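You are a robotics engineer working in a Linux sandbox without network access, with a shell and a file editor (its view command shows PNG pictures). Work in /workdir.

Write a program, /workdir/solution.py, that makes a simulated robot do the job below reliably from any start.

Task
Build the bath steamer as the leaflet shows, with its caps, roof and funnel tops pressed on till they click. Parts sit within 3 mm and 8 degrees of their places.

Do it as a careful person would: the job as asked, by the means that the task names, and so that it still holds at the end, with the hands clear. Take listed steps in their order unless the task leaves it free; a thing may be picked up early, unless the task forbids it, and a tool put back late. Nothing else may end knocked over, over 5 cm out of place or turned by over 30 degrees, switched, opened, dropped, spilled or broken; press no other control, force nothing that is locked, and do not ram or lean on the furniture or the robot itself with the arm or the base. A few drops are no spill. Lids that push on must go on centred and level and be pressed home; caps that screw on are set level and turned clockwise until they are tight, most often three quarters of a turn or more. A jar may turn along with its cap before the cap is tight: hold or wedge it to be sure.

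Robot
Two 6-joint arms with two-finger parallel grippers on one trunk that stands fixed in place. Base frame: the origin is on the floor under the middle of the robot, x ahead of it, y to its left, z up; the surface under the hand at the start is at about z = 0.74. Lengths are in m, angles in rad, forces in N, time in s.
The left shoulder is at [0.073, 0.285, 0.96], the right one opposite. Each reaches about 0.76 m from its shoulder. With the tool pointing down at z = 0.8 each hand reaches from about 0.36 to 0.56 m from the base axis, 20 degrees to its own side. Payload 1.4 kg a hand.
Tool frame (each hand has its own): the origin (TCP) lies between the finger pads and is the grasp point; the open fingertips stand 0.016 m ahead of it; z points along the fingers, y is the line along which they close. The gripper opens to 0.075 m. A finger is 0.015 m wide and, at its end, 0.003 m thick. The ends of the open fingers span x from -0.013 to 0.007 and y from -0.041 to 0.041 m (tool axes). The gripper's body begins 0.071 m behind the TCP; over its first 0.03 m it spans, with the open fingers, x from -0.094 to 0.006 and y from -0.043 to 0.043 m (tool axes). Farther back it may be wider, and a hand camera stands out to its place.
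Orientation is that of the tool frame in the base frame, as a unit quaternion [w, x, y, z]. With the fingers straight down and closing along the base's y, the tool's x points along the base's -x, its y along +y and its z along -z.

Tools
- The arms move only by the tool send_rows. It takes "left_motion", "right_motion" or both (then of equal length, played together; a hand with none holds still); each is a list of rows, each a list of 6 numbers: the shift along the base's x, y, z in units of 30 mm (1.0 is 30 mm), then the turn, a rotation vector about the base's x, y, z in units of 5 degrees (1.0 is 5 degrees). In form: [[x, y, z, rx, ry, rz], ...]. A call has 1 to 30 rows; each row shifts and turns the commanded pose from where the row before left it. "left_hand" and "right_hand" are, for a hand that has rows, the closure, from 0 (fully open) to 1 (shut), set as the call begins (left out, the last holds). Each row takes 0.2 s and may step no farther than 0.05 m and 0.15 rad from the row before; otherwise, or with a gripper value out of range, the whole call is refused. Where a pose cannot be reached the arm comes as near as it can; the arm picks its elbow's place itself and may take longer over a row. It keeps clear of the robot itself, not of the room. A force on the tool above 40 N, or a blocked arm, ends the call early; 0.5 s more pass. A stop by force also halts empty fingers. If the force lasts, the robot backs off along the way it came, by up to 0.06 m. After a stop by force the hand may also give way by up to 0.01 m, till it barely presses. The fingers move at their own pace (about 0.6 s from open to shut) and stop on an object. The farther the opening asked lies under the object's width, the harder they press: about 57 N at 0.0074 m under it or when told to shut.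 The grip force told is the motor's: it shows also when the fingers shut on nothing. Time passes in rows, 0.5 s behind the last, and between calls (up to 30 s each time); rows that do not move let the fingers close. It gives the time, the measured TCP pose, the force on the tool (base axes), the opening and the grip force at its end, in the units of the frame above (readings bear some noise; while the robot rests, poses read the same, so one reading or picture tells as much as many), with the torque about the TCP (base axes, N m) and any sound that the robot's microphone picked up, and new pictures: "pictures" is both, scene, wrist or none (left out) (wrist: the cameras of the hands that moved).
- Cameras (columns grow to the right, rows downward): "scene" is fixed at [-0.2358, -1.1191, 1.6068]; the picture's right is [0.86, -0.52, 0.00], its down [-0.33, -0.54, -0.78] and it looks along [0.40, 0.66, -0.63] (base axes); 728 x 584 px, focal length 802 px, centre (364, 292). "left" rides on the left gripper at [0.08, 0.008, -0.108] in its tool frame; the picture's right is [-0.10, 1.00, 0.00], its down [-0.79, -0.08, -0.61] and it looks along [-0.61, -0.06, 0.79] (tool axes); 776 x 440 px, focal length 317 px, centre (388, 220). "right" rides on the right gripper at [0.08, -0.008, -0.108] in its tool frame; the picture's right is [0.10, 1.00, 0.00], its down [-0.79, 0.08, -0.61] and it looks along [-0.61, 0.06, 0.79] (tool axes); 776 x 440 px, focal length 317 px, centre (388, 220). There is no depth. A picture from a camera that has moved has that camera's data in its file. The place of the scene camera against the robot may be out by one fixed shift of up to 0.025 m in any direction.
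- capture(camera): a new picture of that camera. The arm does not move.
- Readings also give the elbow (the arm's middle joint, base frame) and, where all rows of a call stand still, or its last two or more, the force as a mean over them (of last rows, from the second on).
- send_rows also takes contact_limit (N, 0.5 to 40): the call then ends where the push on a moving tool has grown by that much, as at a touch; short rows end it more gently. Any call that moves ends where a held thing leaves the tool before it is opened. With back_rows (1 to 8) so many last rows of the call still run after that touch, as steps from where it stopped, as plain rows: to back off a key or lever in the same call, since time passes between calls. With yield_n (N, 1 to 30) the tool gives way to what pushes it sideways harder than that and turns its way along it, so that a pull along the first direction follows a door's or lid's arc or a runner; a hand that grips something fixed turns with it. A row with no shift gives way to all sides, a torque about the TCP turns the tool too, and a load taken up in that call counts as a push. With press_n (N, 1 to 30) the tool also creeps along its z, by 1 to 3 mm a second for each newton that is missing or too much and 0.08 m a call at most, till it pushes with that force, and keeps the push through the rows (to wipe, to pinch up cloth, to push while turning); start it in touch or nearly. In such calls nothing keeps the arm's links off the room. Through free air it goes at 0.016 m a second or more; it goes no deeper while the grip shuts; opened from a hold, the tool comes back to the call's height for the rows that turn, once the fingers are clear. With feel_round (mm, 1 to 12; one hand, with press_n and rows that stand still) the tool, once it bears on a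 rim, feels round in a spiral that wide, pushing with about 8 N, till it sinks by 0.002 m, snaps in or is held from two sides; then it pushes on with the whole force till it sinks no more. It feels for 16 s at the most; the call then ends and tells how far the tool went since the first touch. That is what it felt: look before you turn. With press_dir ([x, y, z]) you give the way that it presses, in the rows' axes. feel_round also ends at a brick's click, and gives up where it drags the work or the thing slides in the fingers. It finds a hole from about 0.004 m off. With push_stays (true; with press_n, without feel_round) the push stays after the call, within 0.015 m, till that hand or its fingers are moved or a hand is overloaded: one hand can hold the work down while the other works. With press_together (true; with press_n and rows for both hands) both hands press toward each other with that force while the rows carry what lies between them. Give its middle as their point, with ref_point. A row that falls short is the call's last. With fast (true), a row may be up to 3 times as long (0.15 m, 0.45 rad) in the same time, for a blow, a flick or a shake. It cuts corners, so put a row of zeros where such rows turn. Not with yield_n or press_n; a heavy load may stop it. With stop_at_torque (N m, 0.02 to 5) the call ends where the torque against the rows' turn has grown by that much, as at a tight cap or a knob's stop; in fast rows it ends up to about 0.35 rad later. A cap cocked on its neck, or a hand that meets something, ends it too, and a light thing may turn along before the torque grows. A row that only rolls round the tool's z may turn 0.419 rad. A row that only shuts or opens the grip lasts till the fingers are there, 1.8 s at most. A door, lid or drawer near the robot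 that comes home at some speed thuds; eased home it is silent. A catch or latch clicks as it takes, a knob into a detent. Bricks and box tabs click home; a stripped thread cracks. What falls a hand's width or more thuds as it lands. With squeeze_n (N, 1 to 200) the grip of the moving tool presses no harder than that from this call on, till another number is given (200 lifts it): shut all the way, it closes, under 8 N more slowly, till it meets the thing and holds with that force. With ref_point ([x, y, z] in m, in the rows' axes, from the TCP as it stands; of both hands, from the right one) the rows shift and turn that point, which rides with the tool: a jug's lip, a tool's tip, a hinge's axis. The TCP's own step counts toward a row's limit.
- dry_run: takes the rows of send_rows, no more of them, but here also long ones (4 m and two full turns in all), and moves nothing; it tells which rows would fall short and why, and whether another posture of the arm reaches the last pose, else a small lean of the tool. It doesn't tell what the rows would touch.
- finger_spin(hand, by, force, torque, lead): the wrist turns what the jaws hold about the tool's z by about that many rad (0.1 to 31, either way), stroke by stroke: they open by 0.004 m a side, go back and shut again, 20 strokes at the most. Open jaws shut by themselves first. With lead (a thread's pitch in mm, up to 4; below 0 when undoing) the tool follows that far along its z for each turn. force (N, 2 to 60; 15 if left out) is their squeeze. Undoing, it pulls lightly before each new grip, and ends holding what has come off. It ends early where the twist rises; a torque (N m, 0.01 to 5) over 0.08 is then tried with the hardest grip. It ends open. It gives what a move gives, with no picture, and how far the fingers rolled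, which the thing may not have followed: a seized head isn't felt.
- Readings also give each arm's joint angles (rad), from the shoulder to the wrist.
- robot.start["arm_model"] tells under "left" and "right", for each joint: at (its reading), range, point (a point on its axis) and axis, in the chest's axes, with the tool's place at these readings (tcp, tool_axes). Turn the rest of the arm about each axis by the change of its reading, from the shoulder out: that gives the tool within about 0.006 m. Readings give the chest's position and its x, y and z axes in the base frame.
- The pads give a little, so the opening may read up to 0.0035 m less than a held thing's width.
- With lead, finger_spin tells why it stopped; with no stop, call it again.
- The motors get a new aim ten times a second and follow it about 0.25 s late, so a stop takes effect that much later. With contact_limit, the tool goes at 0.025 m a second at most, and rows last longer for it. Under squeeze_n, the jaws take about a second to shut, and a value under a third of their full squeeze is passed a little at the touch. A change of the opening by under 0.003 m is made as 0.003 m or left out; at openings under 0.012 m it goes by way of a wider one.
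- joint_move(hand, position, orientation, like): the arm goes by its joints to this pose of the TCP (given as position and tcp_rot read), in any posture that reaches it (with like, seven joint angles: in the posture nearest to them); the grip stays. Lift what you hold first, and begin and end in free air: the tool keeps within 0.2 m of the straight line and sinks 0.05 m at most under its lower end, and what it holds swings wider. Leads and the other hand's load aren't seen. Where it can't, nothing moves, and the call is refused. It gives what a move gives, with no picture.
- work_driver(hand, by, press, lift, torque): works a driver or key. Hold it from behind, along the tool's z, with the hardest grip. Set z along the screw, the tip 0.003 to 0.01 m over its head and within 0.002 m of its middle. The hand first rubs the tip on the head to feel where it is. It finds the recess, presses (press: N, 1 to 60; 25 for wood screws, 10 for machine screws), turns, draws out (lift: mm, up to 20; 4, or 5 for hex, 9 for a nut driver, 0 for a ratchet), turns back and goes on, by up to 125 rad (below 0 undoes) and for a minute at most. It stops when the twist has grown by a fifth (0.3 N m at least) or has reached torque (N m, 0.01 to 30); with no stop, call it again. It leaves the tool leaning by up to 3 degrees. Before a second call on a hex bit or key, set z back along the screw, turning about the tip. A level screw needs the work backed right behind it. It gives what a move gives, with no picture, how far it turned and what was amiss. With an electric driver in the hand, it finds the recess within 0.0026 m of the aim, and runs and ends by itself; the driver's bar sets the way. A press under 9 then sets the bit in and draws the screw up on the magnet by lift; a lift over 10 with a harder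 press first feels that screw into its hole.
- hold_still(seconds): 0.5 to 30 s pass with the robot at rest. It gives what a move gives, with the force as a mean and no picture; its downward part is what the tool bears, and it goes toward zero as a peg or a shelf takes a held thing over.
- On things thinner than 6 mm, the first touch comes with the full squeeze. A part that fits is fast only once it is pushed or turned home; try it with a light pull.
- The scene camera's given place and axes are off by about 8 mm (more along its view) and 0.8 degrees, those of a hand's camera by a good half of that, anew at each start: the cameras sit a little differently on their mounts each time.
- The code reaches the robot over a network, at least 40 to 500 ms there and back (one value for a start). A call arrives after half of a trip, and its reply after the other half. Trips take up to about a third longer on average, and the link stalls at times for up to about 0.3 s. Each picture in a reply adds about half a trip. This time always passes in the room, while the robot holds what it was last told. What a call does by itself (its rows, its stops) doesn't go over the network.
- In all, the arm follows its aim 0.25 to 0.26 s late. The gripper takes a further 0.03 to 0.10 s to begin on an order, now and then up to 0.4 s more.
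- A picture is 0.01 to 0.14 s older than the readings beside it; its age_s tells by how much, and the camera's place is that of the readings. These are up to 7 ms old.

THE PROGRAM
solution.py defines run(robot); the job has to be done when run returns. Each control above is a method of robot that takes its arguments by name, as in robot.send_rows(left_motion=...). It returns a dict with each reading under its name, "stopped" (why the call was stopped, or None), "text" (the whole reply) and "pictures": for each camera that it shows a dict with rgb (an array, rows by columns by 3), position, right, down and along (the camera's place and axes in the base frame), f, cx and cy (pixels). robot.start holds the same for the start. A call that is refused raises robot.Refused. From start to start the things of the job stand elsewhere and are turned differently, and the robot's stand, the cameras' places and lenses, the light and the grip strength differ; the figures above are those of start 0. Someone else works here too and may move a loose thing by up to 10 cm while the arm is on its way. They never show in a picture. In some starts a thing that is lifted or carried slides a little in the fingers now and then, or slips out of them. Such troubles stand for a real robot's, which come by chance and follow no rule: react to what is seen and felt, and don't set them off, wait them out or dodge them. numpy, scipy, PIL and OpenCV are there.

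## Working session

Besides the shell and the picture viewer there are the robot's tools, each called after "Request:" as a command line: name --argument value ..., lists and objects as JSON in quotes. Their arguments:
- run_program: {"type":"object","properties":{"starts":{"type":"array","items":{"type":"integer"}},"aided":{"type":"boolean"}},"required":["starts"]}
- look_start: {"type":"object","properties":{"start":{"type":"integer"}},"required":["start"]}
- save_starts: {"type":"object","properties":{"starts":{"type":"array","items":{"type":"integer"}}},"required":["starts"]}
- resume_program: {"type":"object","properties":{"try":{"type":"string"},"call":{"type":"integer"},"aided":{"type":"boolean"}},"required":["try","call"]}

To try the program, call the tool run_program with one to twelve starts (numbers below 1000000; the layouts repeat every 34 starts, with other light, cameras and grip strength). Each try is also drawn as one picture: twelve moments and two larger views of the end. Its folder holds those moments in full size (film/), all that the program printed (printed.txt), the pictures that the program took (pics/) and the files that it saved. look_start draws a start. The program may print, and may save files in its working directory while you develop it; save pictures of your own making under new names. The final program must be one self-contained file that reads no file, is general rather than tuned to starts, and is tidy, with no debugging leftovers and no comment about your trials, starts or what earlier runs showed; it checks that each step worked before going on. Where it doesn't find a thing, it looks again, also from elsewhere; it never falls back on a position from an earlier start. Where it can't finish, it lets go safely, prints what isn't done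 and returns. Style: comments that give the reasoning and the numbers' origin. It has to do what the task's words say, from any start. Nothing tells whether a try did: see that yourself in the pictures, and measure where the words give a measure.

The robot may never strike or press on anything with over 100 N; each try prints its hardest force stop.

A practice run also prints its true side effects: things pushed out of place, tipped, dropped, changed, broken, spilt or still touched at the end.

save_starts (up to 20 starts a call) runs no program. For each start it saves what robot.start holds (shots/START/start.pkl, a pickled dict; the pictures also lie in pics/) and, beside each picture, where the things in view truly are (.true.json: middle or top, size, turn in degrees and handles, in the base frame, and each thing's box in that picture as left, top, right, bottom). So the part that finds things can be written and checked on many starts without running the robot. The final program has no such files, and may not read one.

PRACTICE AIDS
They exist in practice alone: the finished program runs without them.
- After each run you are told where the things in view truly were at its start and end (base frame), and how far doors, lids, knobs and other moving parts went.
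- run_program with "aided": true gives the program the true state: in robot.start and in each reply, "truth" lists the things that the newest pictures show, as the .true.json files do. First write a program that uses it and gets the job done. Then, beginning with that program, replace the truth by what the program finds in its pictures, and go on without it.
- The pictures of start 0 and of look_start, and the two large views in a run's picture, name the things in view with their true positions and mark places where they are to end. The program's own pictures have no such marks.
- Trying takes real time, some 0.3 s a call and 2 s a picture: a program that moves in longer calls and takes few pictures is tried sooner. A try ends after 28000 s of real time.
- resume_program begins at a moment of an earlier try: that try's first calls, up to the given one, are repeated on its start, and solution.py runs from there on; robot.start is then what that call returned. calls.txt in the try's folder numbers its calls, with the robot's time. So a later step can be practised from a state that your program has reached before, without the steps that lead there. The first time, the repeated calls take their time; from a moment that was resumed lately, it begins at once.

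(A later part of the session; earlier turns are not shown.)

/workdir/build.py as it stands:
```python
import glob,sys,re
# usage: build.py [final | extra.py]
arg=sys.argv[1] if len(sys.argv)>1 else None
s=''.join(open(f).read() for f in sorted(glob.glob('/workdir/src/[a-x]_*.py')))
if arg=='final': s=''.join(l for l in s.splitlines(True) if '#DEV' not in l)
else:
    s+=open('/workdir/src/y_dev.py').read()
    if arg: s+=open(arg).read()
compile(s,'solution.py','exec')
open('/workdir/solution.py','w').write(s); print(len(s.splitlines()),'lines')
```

```bash
cd /workdir && cat src/g_job.py; cat src/y_dev.py
```

```text
# ---------------------------------------------------------------- the job

# Views that between them cover the table: swing, radius, twist and tilt as for polar().
SURVEY = {"left": np.array([(-5, 0.22, -30, 0), (-45, 0.33, 0, 0), (-35, 0.22, 60, 0), (-5, 0.34, 90, 0),
                            (-5, 0.42, 0, 8), (-5, 0.42, -30, 8), (-15, 0.5, 0, 22)]),
          "right": np.array([(-45, 0.22, 30, 0), (-45, 0.28, 0, 0), (-35, 0.42, -30, 8), (-15, 0.42, 0, 8),
                             (-15, 0.5, 0, 22), (15, 0.5, 0, 22), (15, 0.34, 30, 0), (15, 0.34, 60, 0),
                             (-25, 0.28, 60, 0), (-45, 0.28, 60, 0)])}
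# Searches go by these views with some more swing and twist, at some height, and take less and less as a find.
SWEEPS = ((-8, 0, 0.93, 0.55), (0, 0, 0.97, 0.5), (4, 25, 0.93, 0.45), (-4, -25, 0.93, 0.45))
STANDING = ("mast", "lifebuoy", "sailor", "captain")     # nothing holds these in their seats
# Sideways offsets (mm) for further tries at a pin or socket, along and across the
# fingers' heading. The camera judges least well along it.
PROBES = ((0, 0), (0, 0), (1.6, 0), (-1.6, 0), (0, 1.4), (0, -1.4), (3.2, 0), (-3.2, 0))


class Job:
    def __init__(self, robot):
        self.world = World()
        self.arms = {side: Arm(robot, self.world, side) for side in SIDES}
        self.arm = None        # the one that is at work
        self.tried = None      # the arm and the pose that it is making for
        self.resets = collections.Counter()
        self.troubles = (Trouble, robot.Refused)

    def use(self, side):
        """Give an arm the table to itself."""
        if self.arm and self.arm.side != side:
            self.arm.travel(PARKED[self.arm.side])
        self.arm = self.arms[side]
        return self.arm

    # ---- looking

    def missing(self):
        return [thing for thing in self.world.things
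                if thing.frame is None and not thing.seat and all(thing is not arm.held for arm in self.arms.values())]

    def lookout(self, side, place, z=0.97):
        return self.arms[side].raised(polar(side, *place, z=z - 0.1), 0.1)

    def survey(self):
        world, shots = self.world, []
        for side in ("right", "left"):
            arm = self.arms[side]
            first = (arm.picture, arm.opening)
            arm.travel(PARKED[side], 0.03, pictures="wrist")
            arm.find_mount([first, (arm.picture, arm.opening)])
            shots += [(arm, *first), (arm, arm.picture, arm.opening)]
        for side in ("right", "left"):
            arm = self.use(side)
            for place in SURVEY[side]:
                with contextlib.suppress(*self.troubles):
                    arm.travel(self.lookout(side, place), OPEN, pictures="wrist")
                    shots.append((arm, arm.picture, arm.opening))
        # The first pass starts from readings that are degrees off; the second one doesn't.
        for least in (0.65, 0.5):
            world.start_over()
            for arm, picture, opening in shots:
                self.take_in(Look(world, arm.side, picture, arm.mount, opening), False, least)
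        log("missing", self.missing())  #DEV

    def take_in(self, look, astray, least):
        look.follow()
        for thing in self.world.known():
            if thing.doubts > 1 and not thing.seat:
                self.world.lose(thing)
        look.discover(self.missing(), astray, least)

    def look(self, least=0.55):
        """Take a picture, and measure the held thing and all that is in view."""
        look = self.arm.view()
        self.take_in(look, True, least)
        shown(look)  #DEV
        return look

    def views_of(self, point):
        """Poses from which a hand sees a point from near and from different sides, if possible just ahead of its fingers."""
        room, views = Room(self.world), []
        sides = sorted(SIDES, key=lambda side: norm(point - shoulder(side)) - 0.1 * (side == self.arm.side))
        for twist in np.array([0, 50, -50, 90, -90]) * DEG:
            for back, side in itertools.product((0.03, 0.08, 0.13, 0.18), sides):
                x, y, _ = point - shoulder(side)
                heading = np.arctan2(y, x) + twist
                tool = hand_pose(apply(upright(*point[:2], heading, 0.87), (-back, 0, 0)), heading, 0)
                tool = self.arms[side].raised(tool, 0.05)
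                if self.world.leeway(side, tool) > 0 and room.clearance(side, tool, OPEN) > 0.012:
                    views.append((side, tool))
                    break
        return views

    def search(self, thing):
        """Look for a thing, first where it was or is glimpsed, then all over the table, each time from other places."""
        swing, twist, z, least = SWEEPS[thing.searches % len(SWEEPS)]
        thing.askew, thing.searches = thing.searches > 1, thing.searches + 1
        thing.glimpses, where, near, room = 0, np.array([0.35, 0, 1.0]), [], Room(self.world)
        views = [(side, self.lookout(side, place + (swing, 0, twist, 0), z)) for side in SIDES for place in SURVEY[side]]
        views = [view for view in views if self.world.leeway(*view) > -0.05 and room.clearance(*view, OPEN) > 0]
        while views and thing.frame is None:
            if thing.last is not None and norm(thing.last[:3, 3] - where) > 0.04:
                where, near = thing.last[:3, 3], self.views_of(thing.last[:3, 3])
            views.sort(key=lambda view: norm(view[1][:2, 3] - where[:2]) + 0.15 * (view[0] != self.arm.side))
            side, tool = (near or views).pop(0)
            arm = self.use(side)
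            arm.travel(tool, None if arm.held else OPEN, pictures="wrist")
            self.look(least)
        thing.searches *= thing.frame is None
        return thing.frame is not None

    def beside(self, tool):
        """A pose 6 cm to one side, from which a held slab doesn't hide the steamer."""
        arm, room = self.arm, Room(self.world)
        tools = [arm.raised(shifted(tool, tool[:3, 1] * aside), 0.02) for aside in (0.06, -0.06)]
        tools = [t for t in tools if room.clearance(arm.side, t, arm.opening, arm.load) > 0.012]
        return max(tools, key=lambda t: self.world.leeway(arm.side, t), default=arm.raised(tool, 0.05))

    def approach(self, thing, goal, opening=None):
        """Travel to a pose by a thing, making sure on the way and there that it hasn't been moved."""
        world, arm, planned, sighted = self.world, self.arm, thing.frame, False
        group = world.steamer() if thing is world.hull else [thing]
        nearby = self.beside(goal()) if arm.held and arm.held.kind in SLABS else arm.raised(goal(), 0.05)
        for there in (False, True):
            arm.travel(goal() if there else nearby, opening, pictures="wrist")
            share = self.look().best_share(group)
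            if share < FOUND:
                share = self.look().best_share(group)
            if there and share < (ABSENT if sighted else FOUND) and thing.frame is not None:
                world.lose(thing)
            if thing.frame is None or (
                    abs(gap(alike(thing.kind, thing.frame, planned), planned)) > np.repeat((0.012, 0.2), 3)).any():
                raise Trouble(f"the {thing} isn't where it was")
            if world.hull.frame is None:
                raise Trouble("the hull isn't where it was")
            sighted = FOUND < share < 1

    # ---- handling

    @staticmethod
    def sidestep(thing, frame, tool, width):
        step = way_out(thing.kind, inv(frame) @ tool, width) if frame[2, 2] > 0.9 else None
        return np.zeros(3) if step is None else step

    def reach(self, thing, plan):
        """Bring the open fingers to a grip on a thing; gives the thing's frame as the grip means it."""
        arm = self.use(plan.side)

        def part():
            return alike(thing.kind, thing.frame, plan.pick @ inv(plan.grip.frame))

        top = apply(thing.frame, cloud(thing.kind))[:, 2].max()
        rise = UP * np.clip(top + 0.012 - apply(plan.pick, HEEL)[2], 0.015, HOVER)
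        rise += part()[:3, :3] @ self.sidestep(thing, part(), plan.pick, plan.grip.width)
        self.tried = (plan.side, plan.pick)
        self.approach(thing, lambda: shifted(part() @ plan.grip.frame, rise), min(plan.grip.width + WIDE, OPEN))
        arm.steer(shifted(part() @ plan.grip.frame, rise * (1 - 0.006 / rise[2])), height=0.6)
        arm.settle(part() @ plan.grip.frame, 1.2 * MM, rise / rise[2])
        log("  at", gap(arm.tool, part() @ plan.grip.frame) * K6, arm.force)  #DEV
        return part()

    def grasp(self, thing, plan):
        part, arm = self.reach(thing, plan), self.arm
        arm.fingers(0)
        log("  width", arm.opening * 1e3, plan.grip.width * 1e3, arm.force)  #DEV
        if abs(arm.opening - plan.grip.width) > 5.5 * MM:
            arm.fingers(plan.grip.width + WIDE)
            raise Trouble(f"the fingers missed the {thing}")
        # Closing centres the part between the fingers and leaves the rest of the miss.
        miss = (inv(arm.tool) @ part @ plan.grip.frame)[:3, 3] * (1, 0, 1)
        return pose(miss) @ inv(plan.grip.frame)

    def pick(self, thing, plan):
        hold, arm = self.grasp(thing, plan), self.arm
        arm.held, arm.hold, arm.width, thing.askew = thing, hold, arm.opening, False
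        self.world.put(thing, None)
        self.tried = (plan.side, plan.place)
        arm.rise(0.025)

    def let_go(self, frame, seat=None):
        """Take the push off the held part, which now rests in that pose, open, and draw the fingers off it."""
        arm, thing = self.arm, self.arm.held
        thing.seat, arm.held = seat, None
        thing.berth = seat and inv(self.world.hull.frame) @ frame
        self.world.put(thing, frame)
        thing.votes = 50.0
        arm.rise(0)
        arm.fingers(max(arm.width + LOOSE + MM, 13 * MM))
        top = apply(frame, cloud(thing.kind))[:, 2].max()
        step = frame[:3, :3] @ self.sidestep(thing, frame, arm.tool, arm.width)
        if top - apply(arm.tool, HEEL)[2] > HOVER:
            arm.rise(HOVER, step)
        arm.rise(max(top + 0.015 - apply(arm.tool, HEEL)[2], 0.025), pictures="wrist")
        self.look()
        log("  sits", gap(thing.frame, frame) * K6 if thing.frame is not None else None, thing.doubts)  #DEV

    def holder(self, frame, near):
        """The tool pose that puts the held part in a pose, as it now lies in the fingers."""
        arm = self.arm
        return alike(arm.held.kind, frame, near @ arm.hold) @ inv(arm.hold)

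    def check_hold(self, tool):
        arm = self.arm
        if self.world.leeway(arm.side, tool) < -0.05 or (
                Room(self.world).clearance(arm.side, tool, arm.width + 2 * MM) < -1.5 * MM):
            raise Trouble(f"the {arm.held} lies too far askew in the fingers")

    def set_down(self, plan):
        arm, frame = self.arm, plan.place @ inv(plan.grip.frame)
        self.tried = (plan.side, plan.place)
        arm.travel(shifted(self.holder(frame, plan.place), UP * 0.02), pictures="wrist")
        self.look()
        if Room(self.world).spare(arm.held.kind, frame) < CELL:
            raise Trouble("something else is in that place")
        idle = arm.force[2]
        for height in (10, 3, 0, -2, -4, -6):
            miss = arm.steer(shifted(self.holder(frame, plan.place), UP * height * MM), 0.5, 0.6 * (height > 5))
            if miss[2] > 2 * MM and (height < 0 or arm.force[2] > idle + TOUCH):
                break
        self.let_go(frame)

    def put_by(self):
        """Set the held part down wherever there is room: so that it rests if possible, or else as it hangs."""
        arm, room = self.arm, Room(self.world)
        kind, hold = arm.held.kind, [Grip(inv(arm.hold), arm.width, 0)]
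        hanging = pose(rotation=(hand_pose(UP, 0, 10 * DEG) @ arm.hold)[:3, :3])
        hanging[2, 3] = -apply(hanging, cloud(kind))[:, 2].min()
        for rest, lift in itertools.product(rests(kind) + [hanging], (0, 5 * MM, 12 * MM)):
            plan = cheapest(None, [Stances(room, kind, shifted(spot, UP * lift), hold, sides=[arm.side])
                                   for spot in room.spots(kind, rest)])
            if plan.cost < np.inf:
                return self.set_down(plan._replace(place=shifted(plan.place, -UP * lift)))
        raise Trouble(f"there is no place for the {kind}")

    def thread(self, seat, aim):
        """Lower the held part onto its pin or into its socket; tells whether it got home.

        The arm gives about 1 mm for 2 N, so a part that stays 4.5 mm behind its aim is resting on something.
        """
        arm, clicks = self.arm, self.arm.clicks
        arm.settle(aim(seat.entry + 3), 0.9 * MM)
        end, idle = 0 if seat.click else -3, arm.force[2]
        heights = [h for h in seat.entry - np.array([-1, 1.5, 4, 7]) if h > end + 1] + [5] * (seat.entry > 16) + [end]
        for height in heights:
            # Once the part is guided, steering against the guide would only push the steamer about.
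            miss = arm.steer(aim(height), 0.5 * (height > seat.entry - 3), pace=0.007) / MM
            log("  h", float(height), miss, arm.force)  #DEV
            if height + miss[2] > seat.entry - 2 and (miss[2] > 4.5 or (miss[2] > 2.5 and arm.force[2] > idle + TOUCH)):
                return False
            if miss[2] > (8 if seat.click else 4.5):
                break
        # A push fit takes 10 to 20 N. The arm bends under that, the more so the more the hand
        # is tilted, and is steered to keep the part in its place and level.
        trim = arm.trim
        while seat.click and arm.clicks == clicks and arm.force[2] < 30 and miss[2] < (34 if height + miss[2] < 4 else 12):
            height -= 2
            miss = arm.steer(aim(height), 0.5, turn=0.6, pace=0.005) / MM
            log("  p", float(height), miss, arm.force, gap(arm.tool, aim(height))[3:] / DEG)  #DEV
        arm.trim = trim
        return arm.clicks > clicks if seat.click else height + miss[2] < 3

    def fit_in(self, seat, plan):
        world, arm = self.world, self.arm

        def aim(height, offset=(0, 0)):
            tool = self.holder(seat_pose(world, seat), plan.place)
            across = tool[:3, 1]
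            return shifted(tool, (UP * height + np.cross(across, UP) * offset[0] + across * offset[1]) * MM)

        for offset in PROBES:
            self.approach(world.hull, lambda: aim(seat.entry + 12))
            self.check_hold(aim(0))
            home = self.thread(seat, functools.partial(aim, offset=offset))
            # The steamer stands loose, so every touch may have shifted it a little.
            world.loosen(world.steamer(), belief((1, 1, 0.05), (0.05, 0.05, 0.5)))
            if home and not seat.click:        # no click has told that the steamer is still there
                arm.rise(0, pictures="wrist")
                if self.look().best_share(world.steamer()) < ABSENT or world.hull.frame is None:
                    raise Trouble("the hull isn't where it was")
            if home:
                return self.let_go(aim(0) @ arm.hold, seat)
            log("  JAM", CALLS[0])  #DEV
            arm.move(aim(seat.entry + 13), 0.008)
        raise Trouble(f"the {seat.kind} doesn't go home")

    def inspect(self, place):
        """Look from near at the parts that just stand in their seats round a place. One that is off
        by more than two thirds of what the task allows counts as loose again, and so is set anew."""
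        world = self.world
        parts = [thing for thing in world.steamer() if thing.kind in STANDING and norm(thing.frame[:3, 3] - place) < 0.06]
        for part in parts:
            world.loosen([part], belief((1, 1, 2), (2.5, 2.5, 8)))
        for side, tool in self.views_of(place)[:3]:
            self.use(side).travel(tool, OPEN, pictures="wrist")
            self.look()
        for part in set(parts) & set(world.known()):
            due = seat_pose(world, part.seat)
            miss = gap(alike(part.kind, part.frame, due), due)
            log("inspect", part, miss * K6, part.doubts)  #DEV
            if (part.doubts > 1 or norm(miss[:3]) > 2.2 * MM or norm(miss[3:]) > 5 * DEG) and self.resets[part] < 2:
                self.resets[part] += 1
                part.seat = None

    def slide(self, thing, plan):
        """Move a thing over the table, held in the fingers or pressed under their tips."""
        (self.reach if plan.grip.pressed else self.grasp)(thing, plan)
        arm, first, down, idle = self.arm, self.arm.tool, np.zeros(3), self.arm.force[2]
        # Friction lifts a hand that is drawn in, so it is aimed well below what it touches.
        while plan.grip.pressed and down[2] > -0.024 and arm.force[2] < idle + TOUCH:
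            down -= UP * 3 * MM
            arm.steer(shifted(first, down), 0.5, turn=0.6)
            log("  press", gap(arm.tool, first) * K6, arm.force)  #DEV
        step, start, level = gap(*(tool @ inv(plan.grip.frame) for tool in (plan.place, plan.pick))), thing.frame, arm.tool[2, 3]
        for share in np.linspace(0, 1, 3 + int(norm(step[:3]) / 0.015))[1:]:
            end = nudged(start, step * share)
            arm.move(shifted(end @ inv(start) @ first, down), 0.006)
            log("  slid", gap(arm.tool, end @ inv(start) @ first) * K6, arm.force)  #DEV
            if arm.tool[2, 3] < level - 6 * MM:       # the tips have slid off
                break
        votes = thing.votes
        self.world.put(thing, end)
        thing.votes, arm.trim[:] = votes, 0
        if not plan.grip.pressed:
            arm.fingers(plan.grip.width + WIDE)
        arm.rise(HOVER, pictures="wrist")
        if thing not in self.look().seen and thing.frame is not None:
            self.world.lose(thing)

    # ---- the order of things

    def unblock(self, wanted, seat):
        """Neither arm can carry a part as things stand, so move what is in the way, the part or the steamer."""
        world = self.world
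        thing, plan = clearing(world, wanted, seat)
        log("CLEAR", thing, plan.cost)  #DEV
        if thing:
            self.pick(thing, plan)
            return self.set_down(plan)
        for thing, planner in ((wanted, fetching), (world.hull, freeing)):
            plan = planner(world, wanted)
            log("FETCH", thing, plan.cost)  #DEV
            if plan.cost < np.inf:
                return self.slide(thing, plan)
        world.lose(wanted)      # so that it is looked at afresh, from near
        raise Trouble(f"neither arm can bring the {wanted} to its place")

    def advance(self, seats):
        """Make the next move toward filling the first of these seats."""
        world, seat = self.world, seats[0]
        parts = [thing for thing in world.known() if thing.kind == seat.kind and not thing.seat]
        for arm in self.arms.values():
            if arm.held and world.hull.frame is not None:
                self.use(arm.side)
                return self.put_by()
        for thing in self.missing():
            needed = thing is world.hull or (thing.kind == seat.kind and not parts)
            # A thing that is missing could be in the hand's way, so it is looked for at once.
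            if needed or thing.last is not None or not thing.searches:
                if not self.search(thing) and needed:
                    raise Trouble(f"the {thing} can't be found")
                thing.last = None
                return None
        plan = towing(world, seats)
        if plan.cost < np.inf:
            return self.slide(world.hull, plan)
        plan, direct, thing = min(((*carrying(world, thing, seat), thing) for thing in parts), key=lambda o: o[0].cost)
        log(seat.kind, plan.side, plan.cost, direct, "call", CALLS[0], tilts_of(plan))  #DEV
        if plan.cost == np.inf:
            return self.unblock(thing, seat)
        self.pick(thing, plan)
        if not direct:
            return self.set_down(plan)
        self.fit_in(seat, plan)
        return self.inspect(thing.frame[:3, 3]) if thing.kind in STANDING and thing.frame is not None else None

    def recover(self, trouble):
        """Back off upward, and shun the pose that went wrong."""
        log("TROUBLE", CALLS[0], trouble)  #DEV
        if self.tried:
            self.world.failed.append(self.tried)
        with contextlib.suppress(*self.troubles):
            self.arm.rise(0.03 * (self.arm.tool[2, 3] < 0.93), pictures="wrist")
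            self.look()

    def left_to_do(self):
        return [seat for seat in STEPS if not any(thing.seat is seat for thing in self.world.things)]

    def build(self):
        tries = collections.Counter()
        while self.left_to_do():
            seats, self.tried = self.left_to_do(), None
            tries[seats[0]] += 1
            if tries[seats[0]] > 16:
                return
            checkpoint(self)  #DEV
            try:
                self.advance(seats)
            except self.troubles as trouble:
                self.recover(trouble)

    def leave(self):
        """Set down what is still held, and draw the hand away."""
        for _ in range(4):
            try:
                if self.arm.held:
                    self.put_by()
                return self.arm.travel(PARKED[self.arm.side])
            except self.troubles as trouble:
                self.recover(trouble)


def run(robot):
    job = Job(robot)
    job.survey()
    job.build()
    job.leave()
    if job.left_to_do():
        print("Not done:", ", ".join(seat.kind for seat in job.left_to_do()))

import pickle, time
K6=np.r_[[1e3]*3,[57.3]*3]
np.set_printoptions(precision=1,suppress=True,linewidth=200)
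CALLS=[0]; SENT=[]; LOGS=[]; NPIC=[0]; QUIET=[False]
def log(*a):
    s=' '.join(('%.2f'%x if isinstance(x,float) else str(x)) for x in a)
    if QUIET[0]:
        with open('log.txt','a') as f: f.write(s+'\n')
    else: print(s)
def note(look,thing,fit,x):
    if hasattr(look.view,'last'): look.__dict__.setdefault('notes',[]).append((thing.kind,fit,x,look.view.last))
def sent(arm,batch,options):
    r=arm.reply
    SENT.append(dict(side=arm.side,cmd=batch[-1],read=arm.read,F=arm.force,T=r[arm.side+'_torque'],w=arm.opening,text=r['text'],n=CALLS[0],opt={k:v for k,v in options.items() if 'motion' not in k}))
    extra={k:v for k,v in r.items() if not k.startswith(('left','right','chest')) and k not in('text','pictures','clock','truth','stops so far') and not k.startswith('stopped') and v}
    if 'out of reach' in r['text']: log('  !',CALLS[0],[l for l in r['text'].split('\n') if 'out of reach' in l][0][55:250])
    if extra: log('  !',CALLS[0],extra)
def drawlook(look,s=2):
    im=cv2.resize(look.view.rgb[:,:,::-1].clip(0,255).astype('u1'),None,fx=s,fy=s,interpolation=cv2.INTER_CUBIC)
    for kind,fit,x,last in getattr(look,'notes',[]):
        if x<0 and fit.share<.4: continue
        for a,b,su,m in zip(*last[:4]):
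            cv2.circle(im,tuple(((a+.5)*s).astype(int).tolist()),1,(0,255,0) if su>.2 and abs(m)<1 else (0,0,255) if su>.2 else (255,0,255),-1)
    im=im[::-1,::-1].copy()
    for kind,fit,x,last in getattr(look,'notes',[]):
        if x>0 or fit.share>.4: cv2.putText(im,'%s %.2f'%(kind,fit.share),tuple(((look.view.size-last[0].max(0))*s).astype(int).tolist()),0,.5,(255,255,255),1)
    return im
def shown(look):
    cv2.imwrite('l%04d.jpg'%CALLS[0],drawlook(look))
    bad=['%s:%.2f'%(a,f.share) for a,f,x,_ in getattr(look,'notes',[]) if x>0 and f.share<.55]
    if bad: log('  look',CALLS[0],*bad)
class Counted:
    def __init__(s,r): s.r=r; s.start=r.start; s.Refused=r.Refused
    def __getattr__(s,k):
        def f(**a):
            out=getattr(s.r,k)(**a); CALLS[0]+=1; return out
        return f
def tilts_of(p): return [round(np.arctan2(-T[2,0],-T[2,2])/DEG) for T in (p.pick,p.place)] if p.cost<np.inf else ''
def state(job):
    w=job.world
    return dict(errors=w.errors,spread=w.spread,bare=w.bare,looked=w.looked,failed=w.failed,things=[(t.frame,None if t.seat is None else [s is t.seat for s in STEPS].index(True),t.last,t.berth,t.votes) for t in w.things],
      arms={s:(a.mount,a.command,a.trim,a.hold,a.width,a.held and w.things.index(a.held)) for s,a in job.arms.items()},busy=job.arm.side,calls=CALLS[0])
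def checkpoint(job):
    pickle.dump(state(job),open('c%04d.pkl'%CALLS[0],'wb'))
    if CALLS[0]>LIMIT[0]: raise SystemExit
def restore(w,c,job=None):
    w.errors,w.spread,w.bare,w.looked,w.failed=c['errors'],c['spread'],c['bare'],c['looked'],c['failed']
    for t,(f,s,l,b,v) in zip(w.things,c['things']): t.frame,t.seat,t.last,t.berth,t.votes=f,None if s is None else STEPS[s],l,b,v
    if job:
        for s,a in job.arms.items():
            a.mount,a.command,a.trim,a.hold,a.width,h=c['arms'][s]; a.picture=None; a.held=h and w.things[h]
        job.arm=job.arms[c['busy']]; CALLS[0]=c['calls']
RESUME=None
LIMIT=[1200]
_run=run
def run(robot):
    QUIET[0]=True; t=time.time()
    if RESUME:
        import base64,zlib
        Job.survey=lambda job:restore(job.world,pickle.loads(zlib.decompress(base64.b64decode(RESUME))),job)
    try: _run(Counted(robot))
    except SystemExit: print('limit')
    finally:
        pickle.dump(SENT,open('sent.pkl','wb')); log('real',time.time()-t,'cpu',time.process_time(),'calls',CALLS[0])
```

```bash
cd /workdir && cp -r src src_bak5 && python3 build.py && grep -c "x_drop\|DROP" solution.py; cat lg.sh ld.sh; cat t30.py
```

```text
2118 lines
0
for d in "$@"; do echo "== $d"; sed -n '/^missing/,$p' $d/log.txt > /tmp/l.txt; [ -s /tmp/l.txt ] || cp $d/log.txt /tmp/l.txt; grep -v -E "^  (h|p|at|width|hold|sits|look|resettle) |deck votes|snap|stops so far|^shifted" /tmp/l.txt | awk '/ True call /{last=$0; next} {if(last) print last; last=""; print}' | cut -c1-170 | head -${N:-40}; done
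for d in "$@"; do echo "== $d"; sed -n '/^missing/,$p' $d/log.txt > /tmp/l.txt; [ -s /tmp/l.txt ] || cp $d/log.txt /tmp/l.txt; grep -E "^(DROP|TROUBLE|found|lost|CLEAR|FETCH|TOW)|False call|None inf" /tmp/l.txt | grep -v " dropped" | sed 's/  */ /g' | awk '{k=$1 $3 $4 $5; if($1=="TROUBLE" && k==p){n++; next} if(n) print "  x" n; n=0; p=k; print}' | cut -c1-80 | tail -n +${F:-1} | head -${N:-20}; done
from rep import *
from t4 import f
for a in sys.argv[1:]:
    d,n=a.split('@'); W,c=world_at('runs/'+d,int(n)); t0=time.time()
    seats=[s for s in STEPS if not any(t.seat is s for t in W.things)]; seat=seats[0]
    th=[t for t in W.known() if t.kind==seat.kind and not t.seat][0]; print(a,th,th.frame[:3,3],th.frame[2,2])
    for k in range(6):
        p,dr=carrying(W,th,seat); print('  ',f(p),dr,'%.0fs'%(time.time()-t0))
        if p.cost<np.inf:
            if dr: break
            th.frame=p.place@inv(p.grip.frame); continue
        o,p=clearing(W,th,seat)
        if o: print('   clear',o,f(p)); o.frame=p.place@inv(p.grip.frame); continue
        p=fetching(W,th)
        if p.cost<np.inf: print('   fetch',f(p),gap(p.place,p.pick)); th.frame=p.place@inv(p.grip.frame); continue
        p=freeing(W,th)
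        if p.cost==np.inf: break
        print('   free',f(p),gap(p.place,p.pick)); W.put(W.hull,p.place@inv(p.grip.frame))
```

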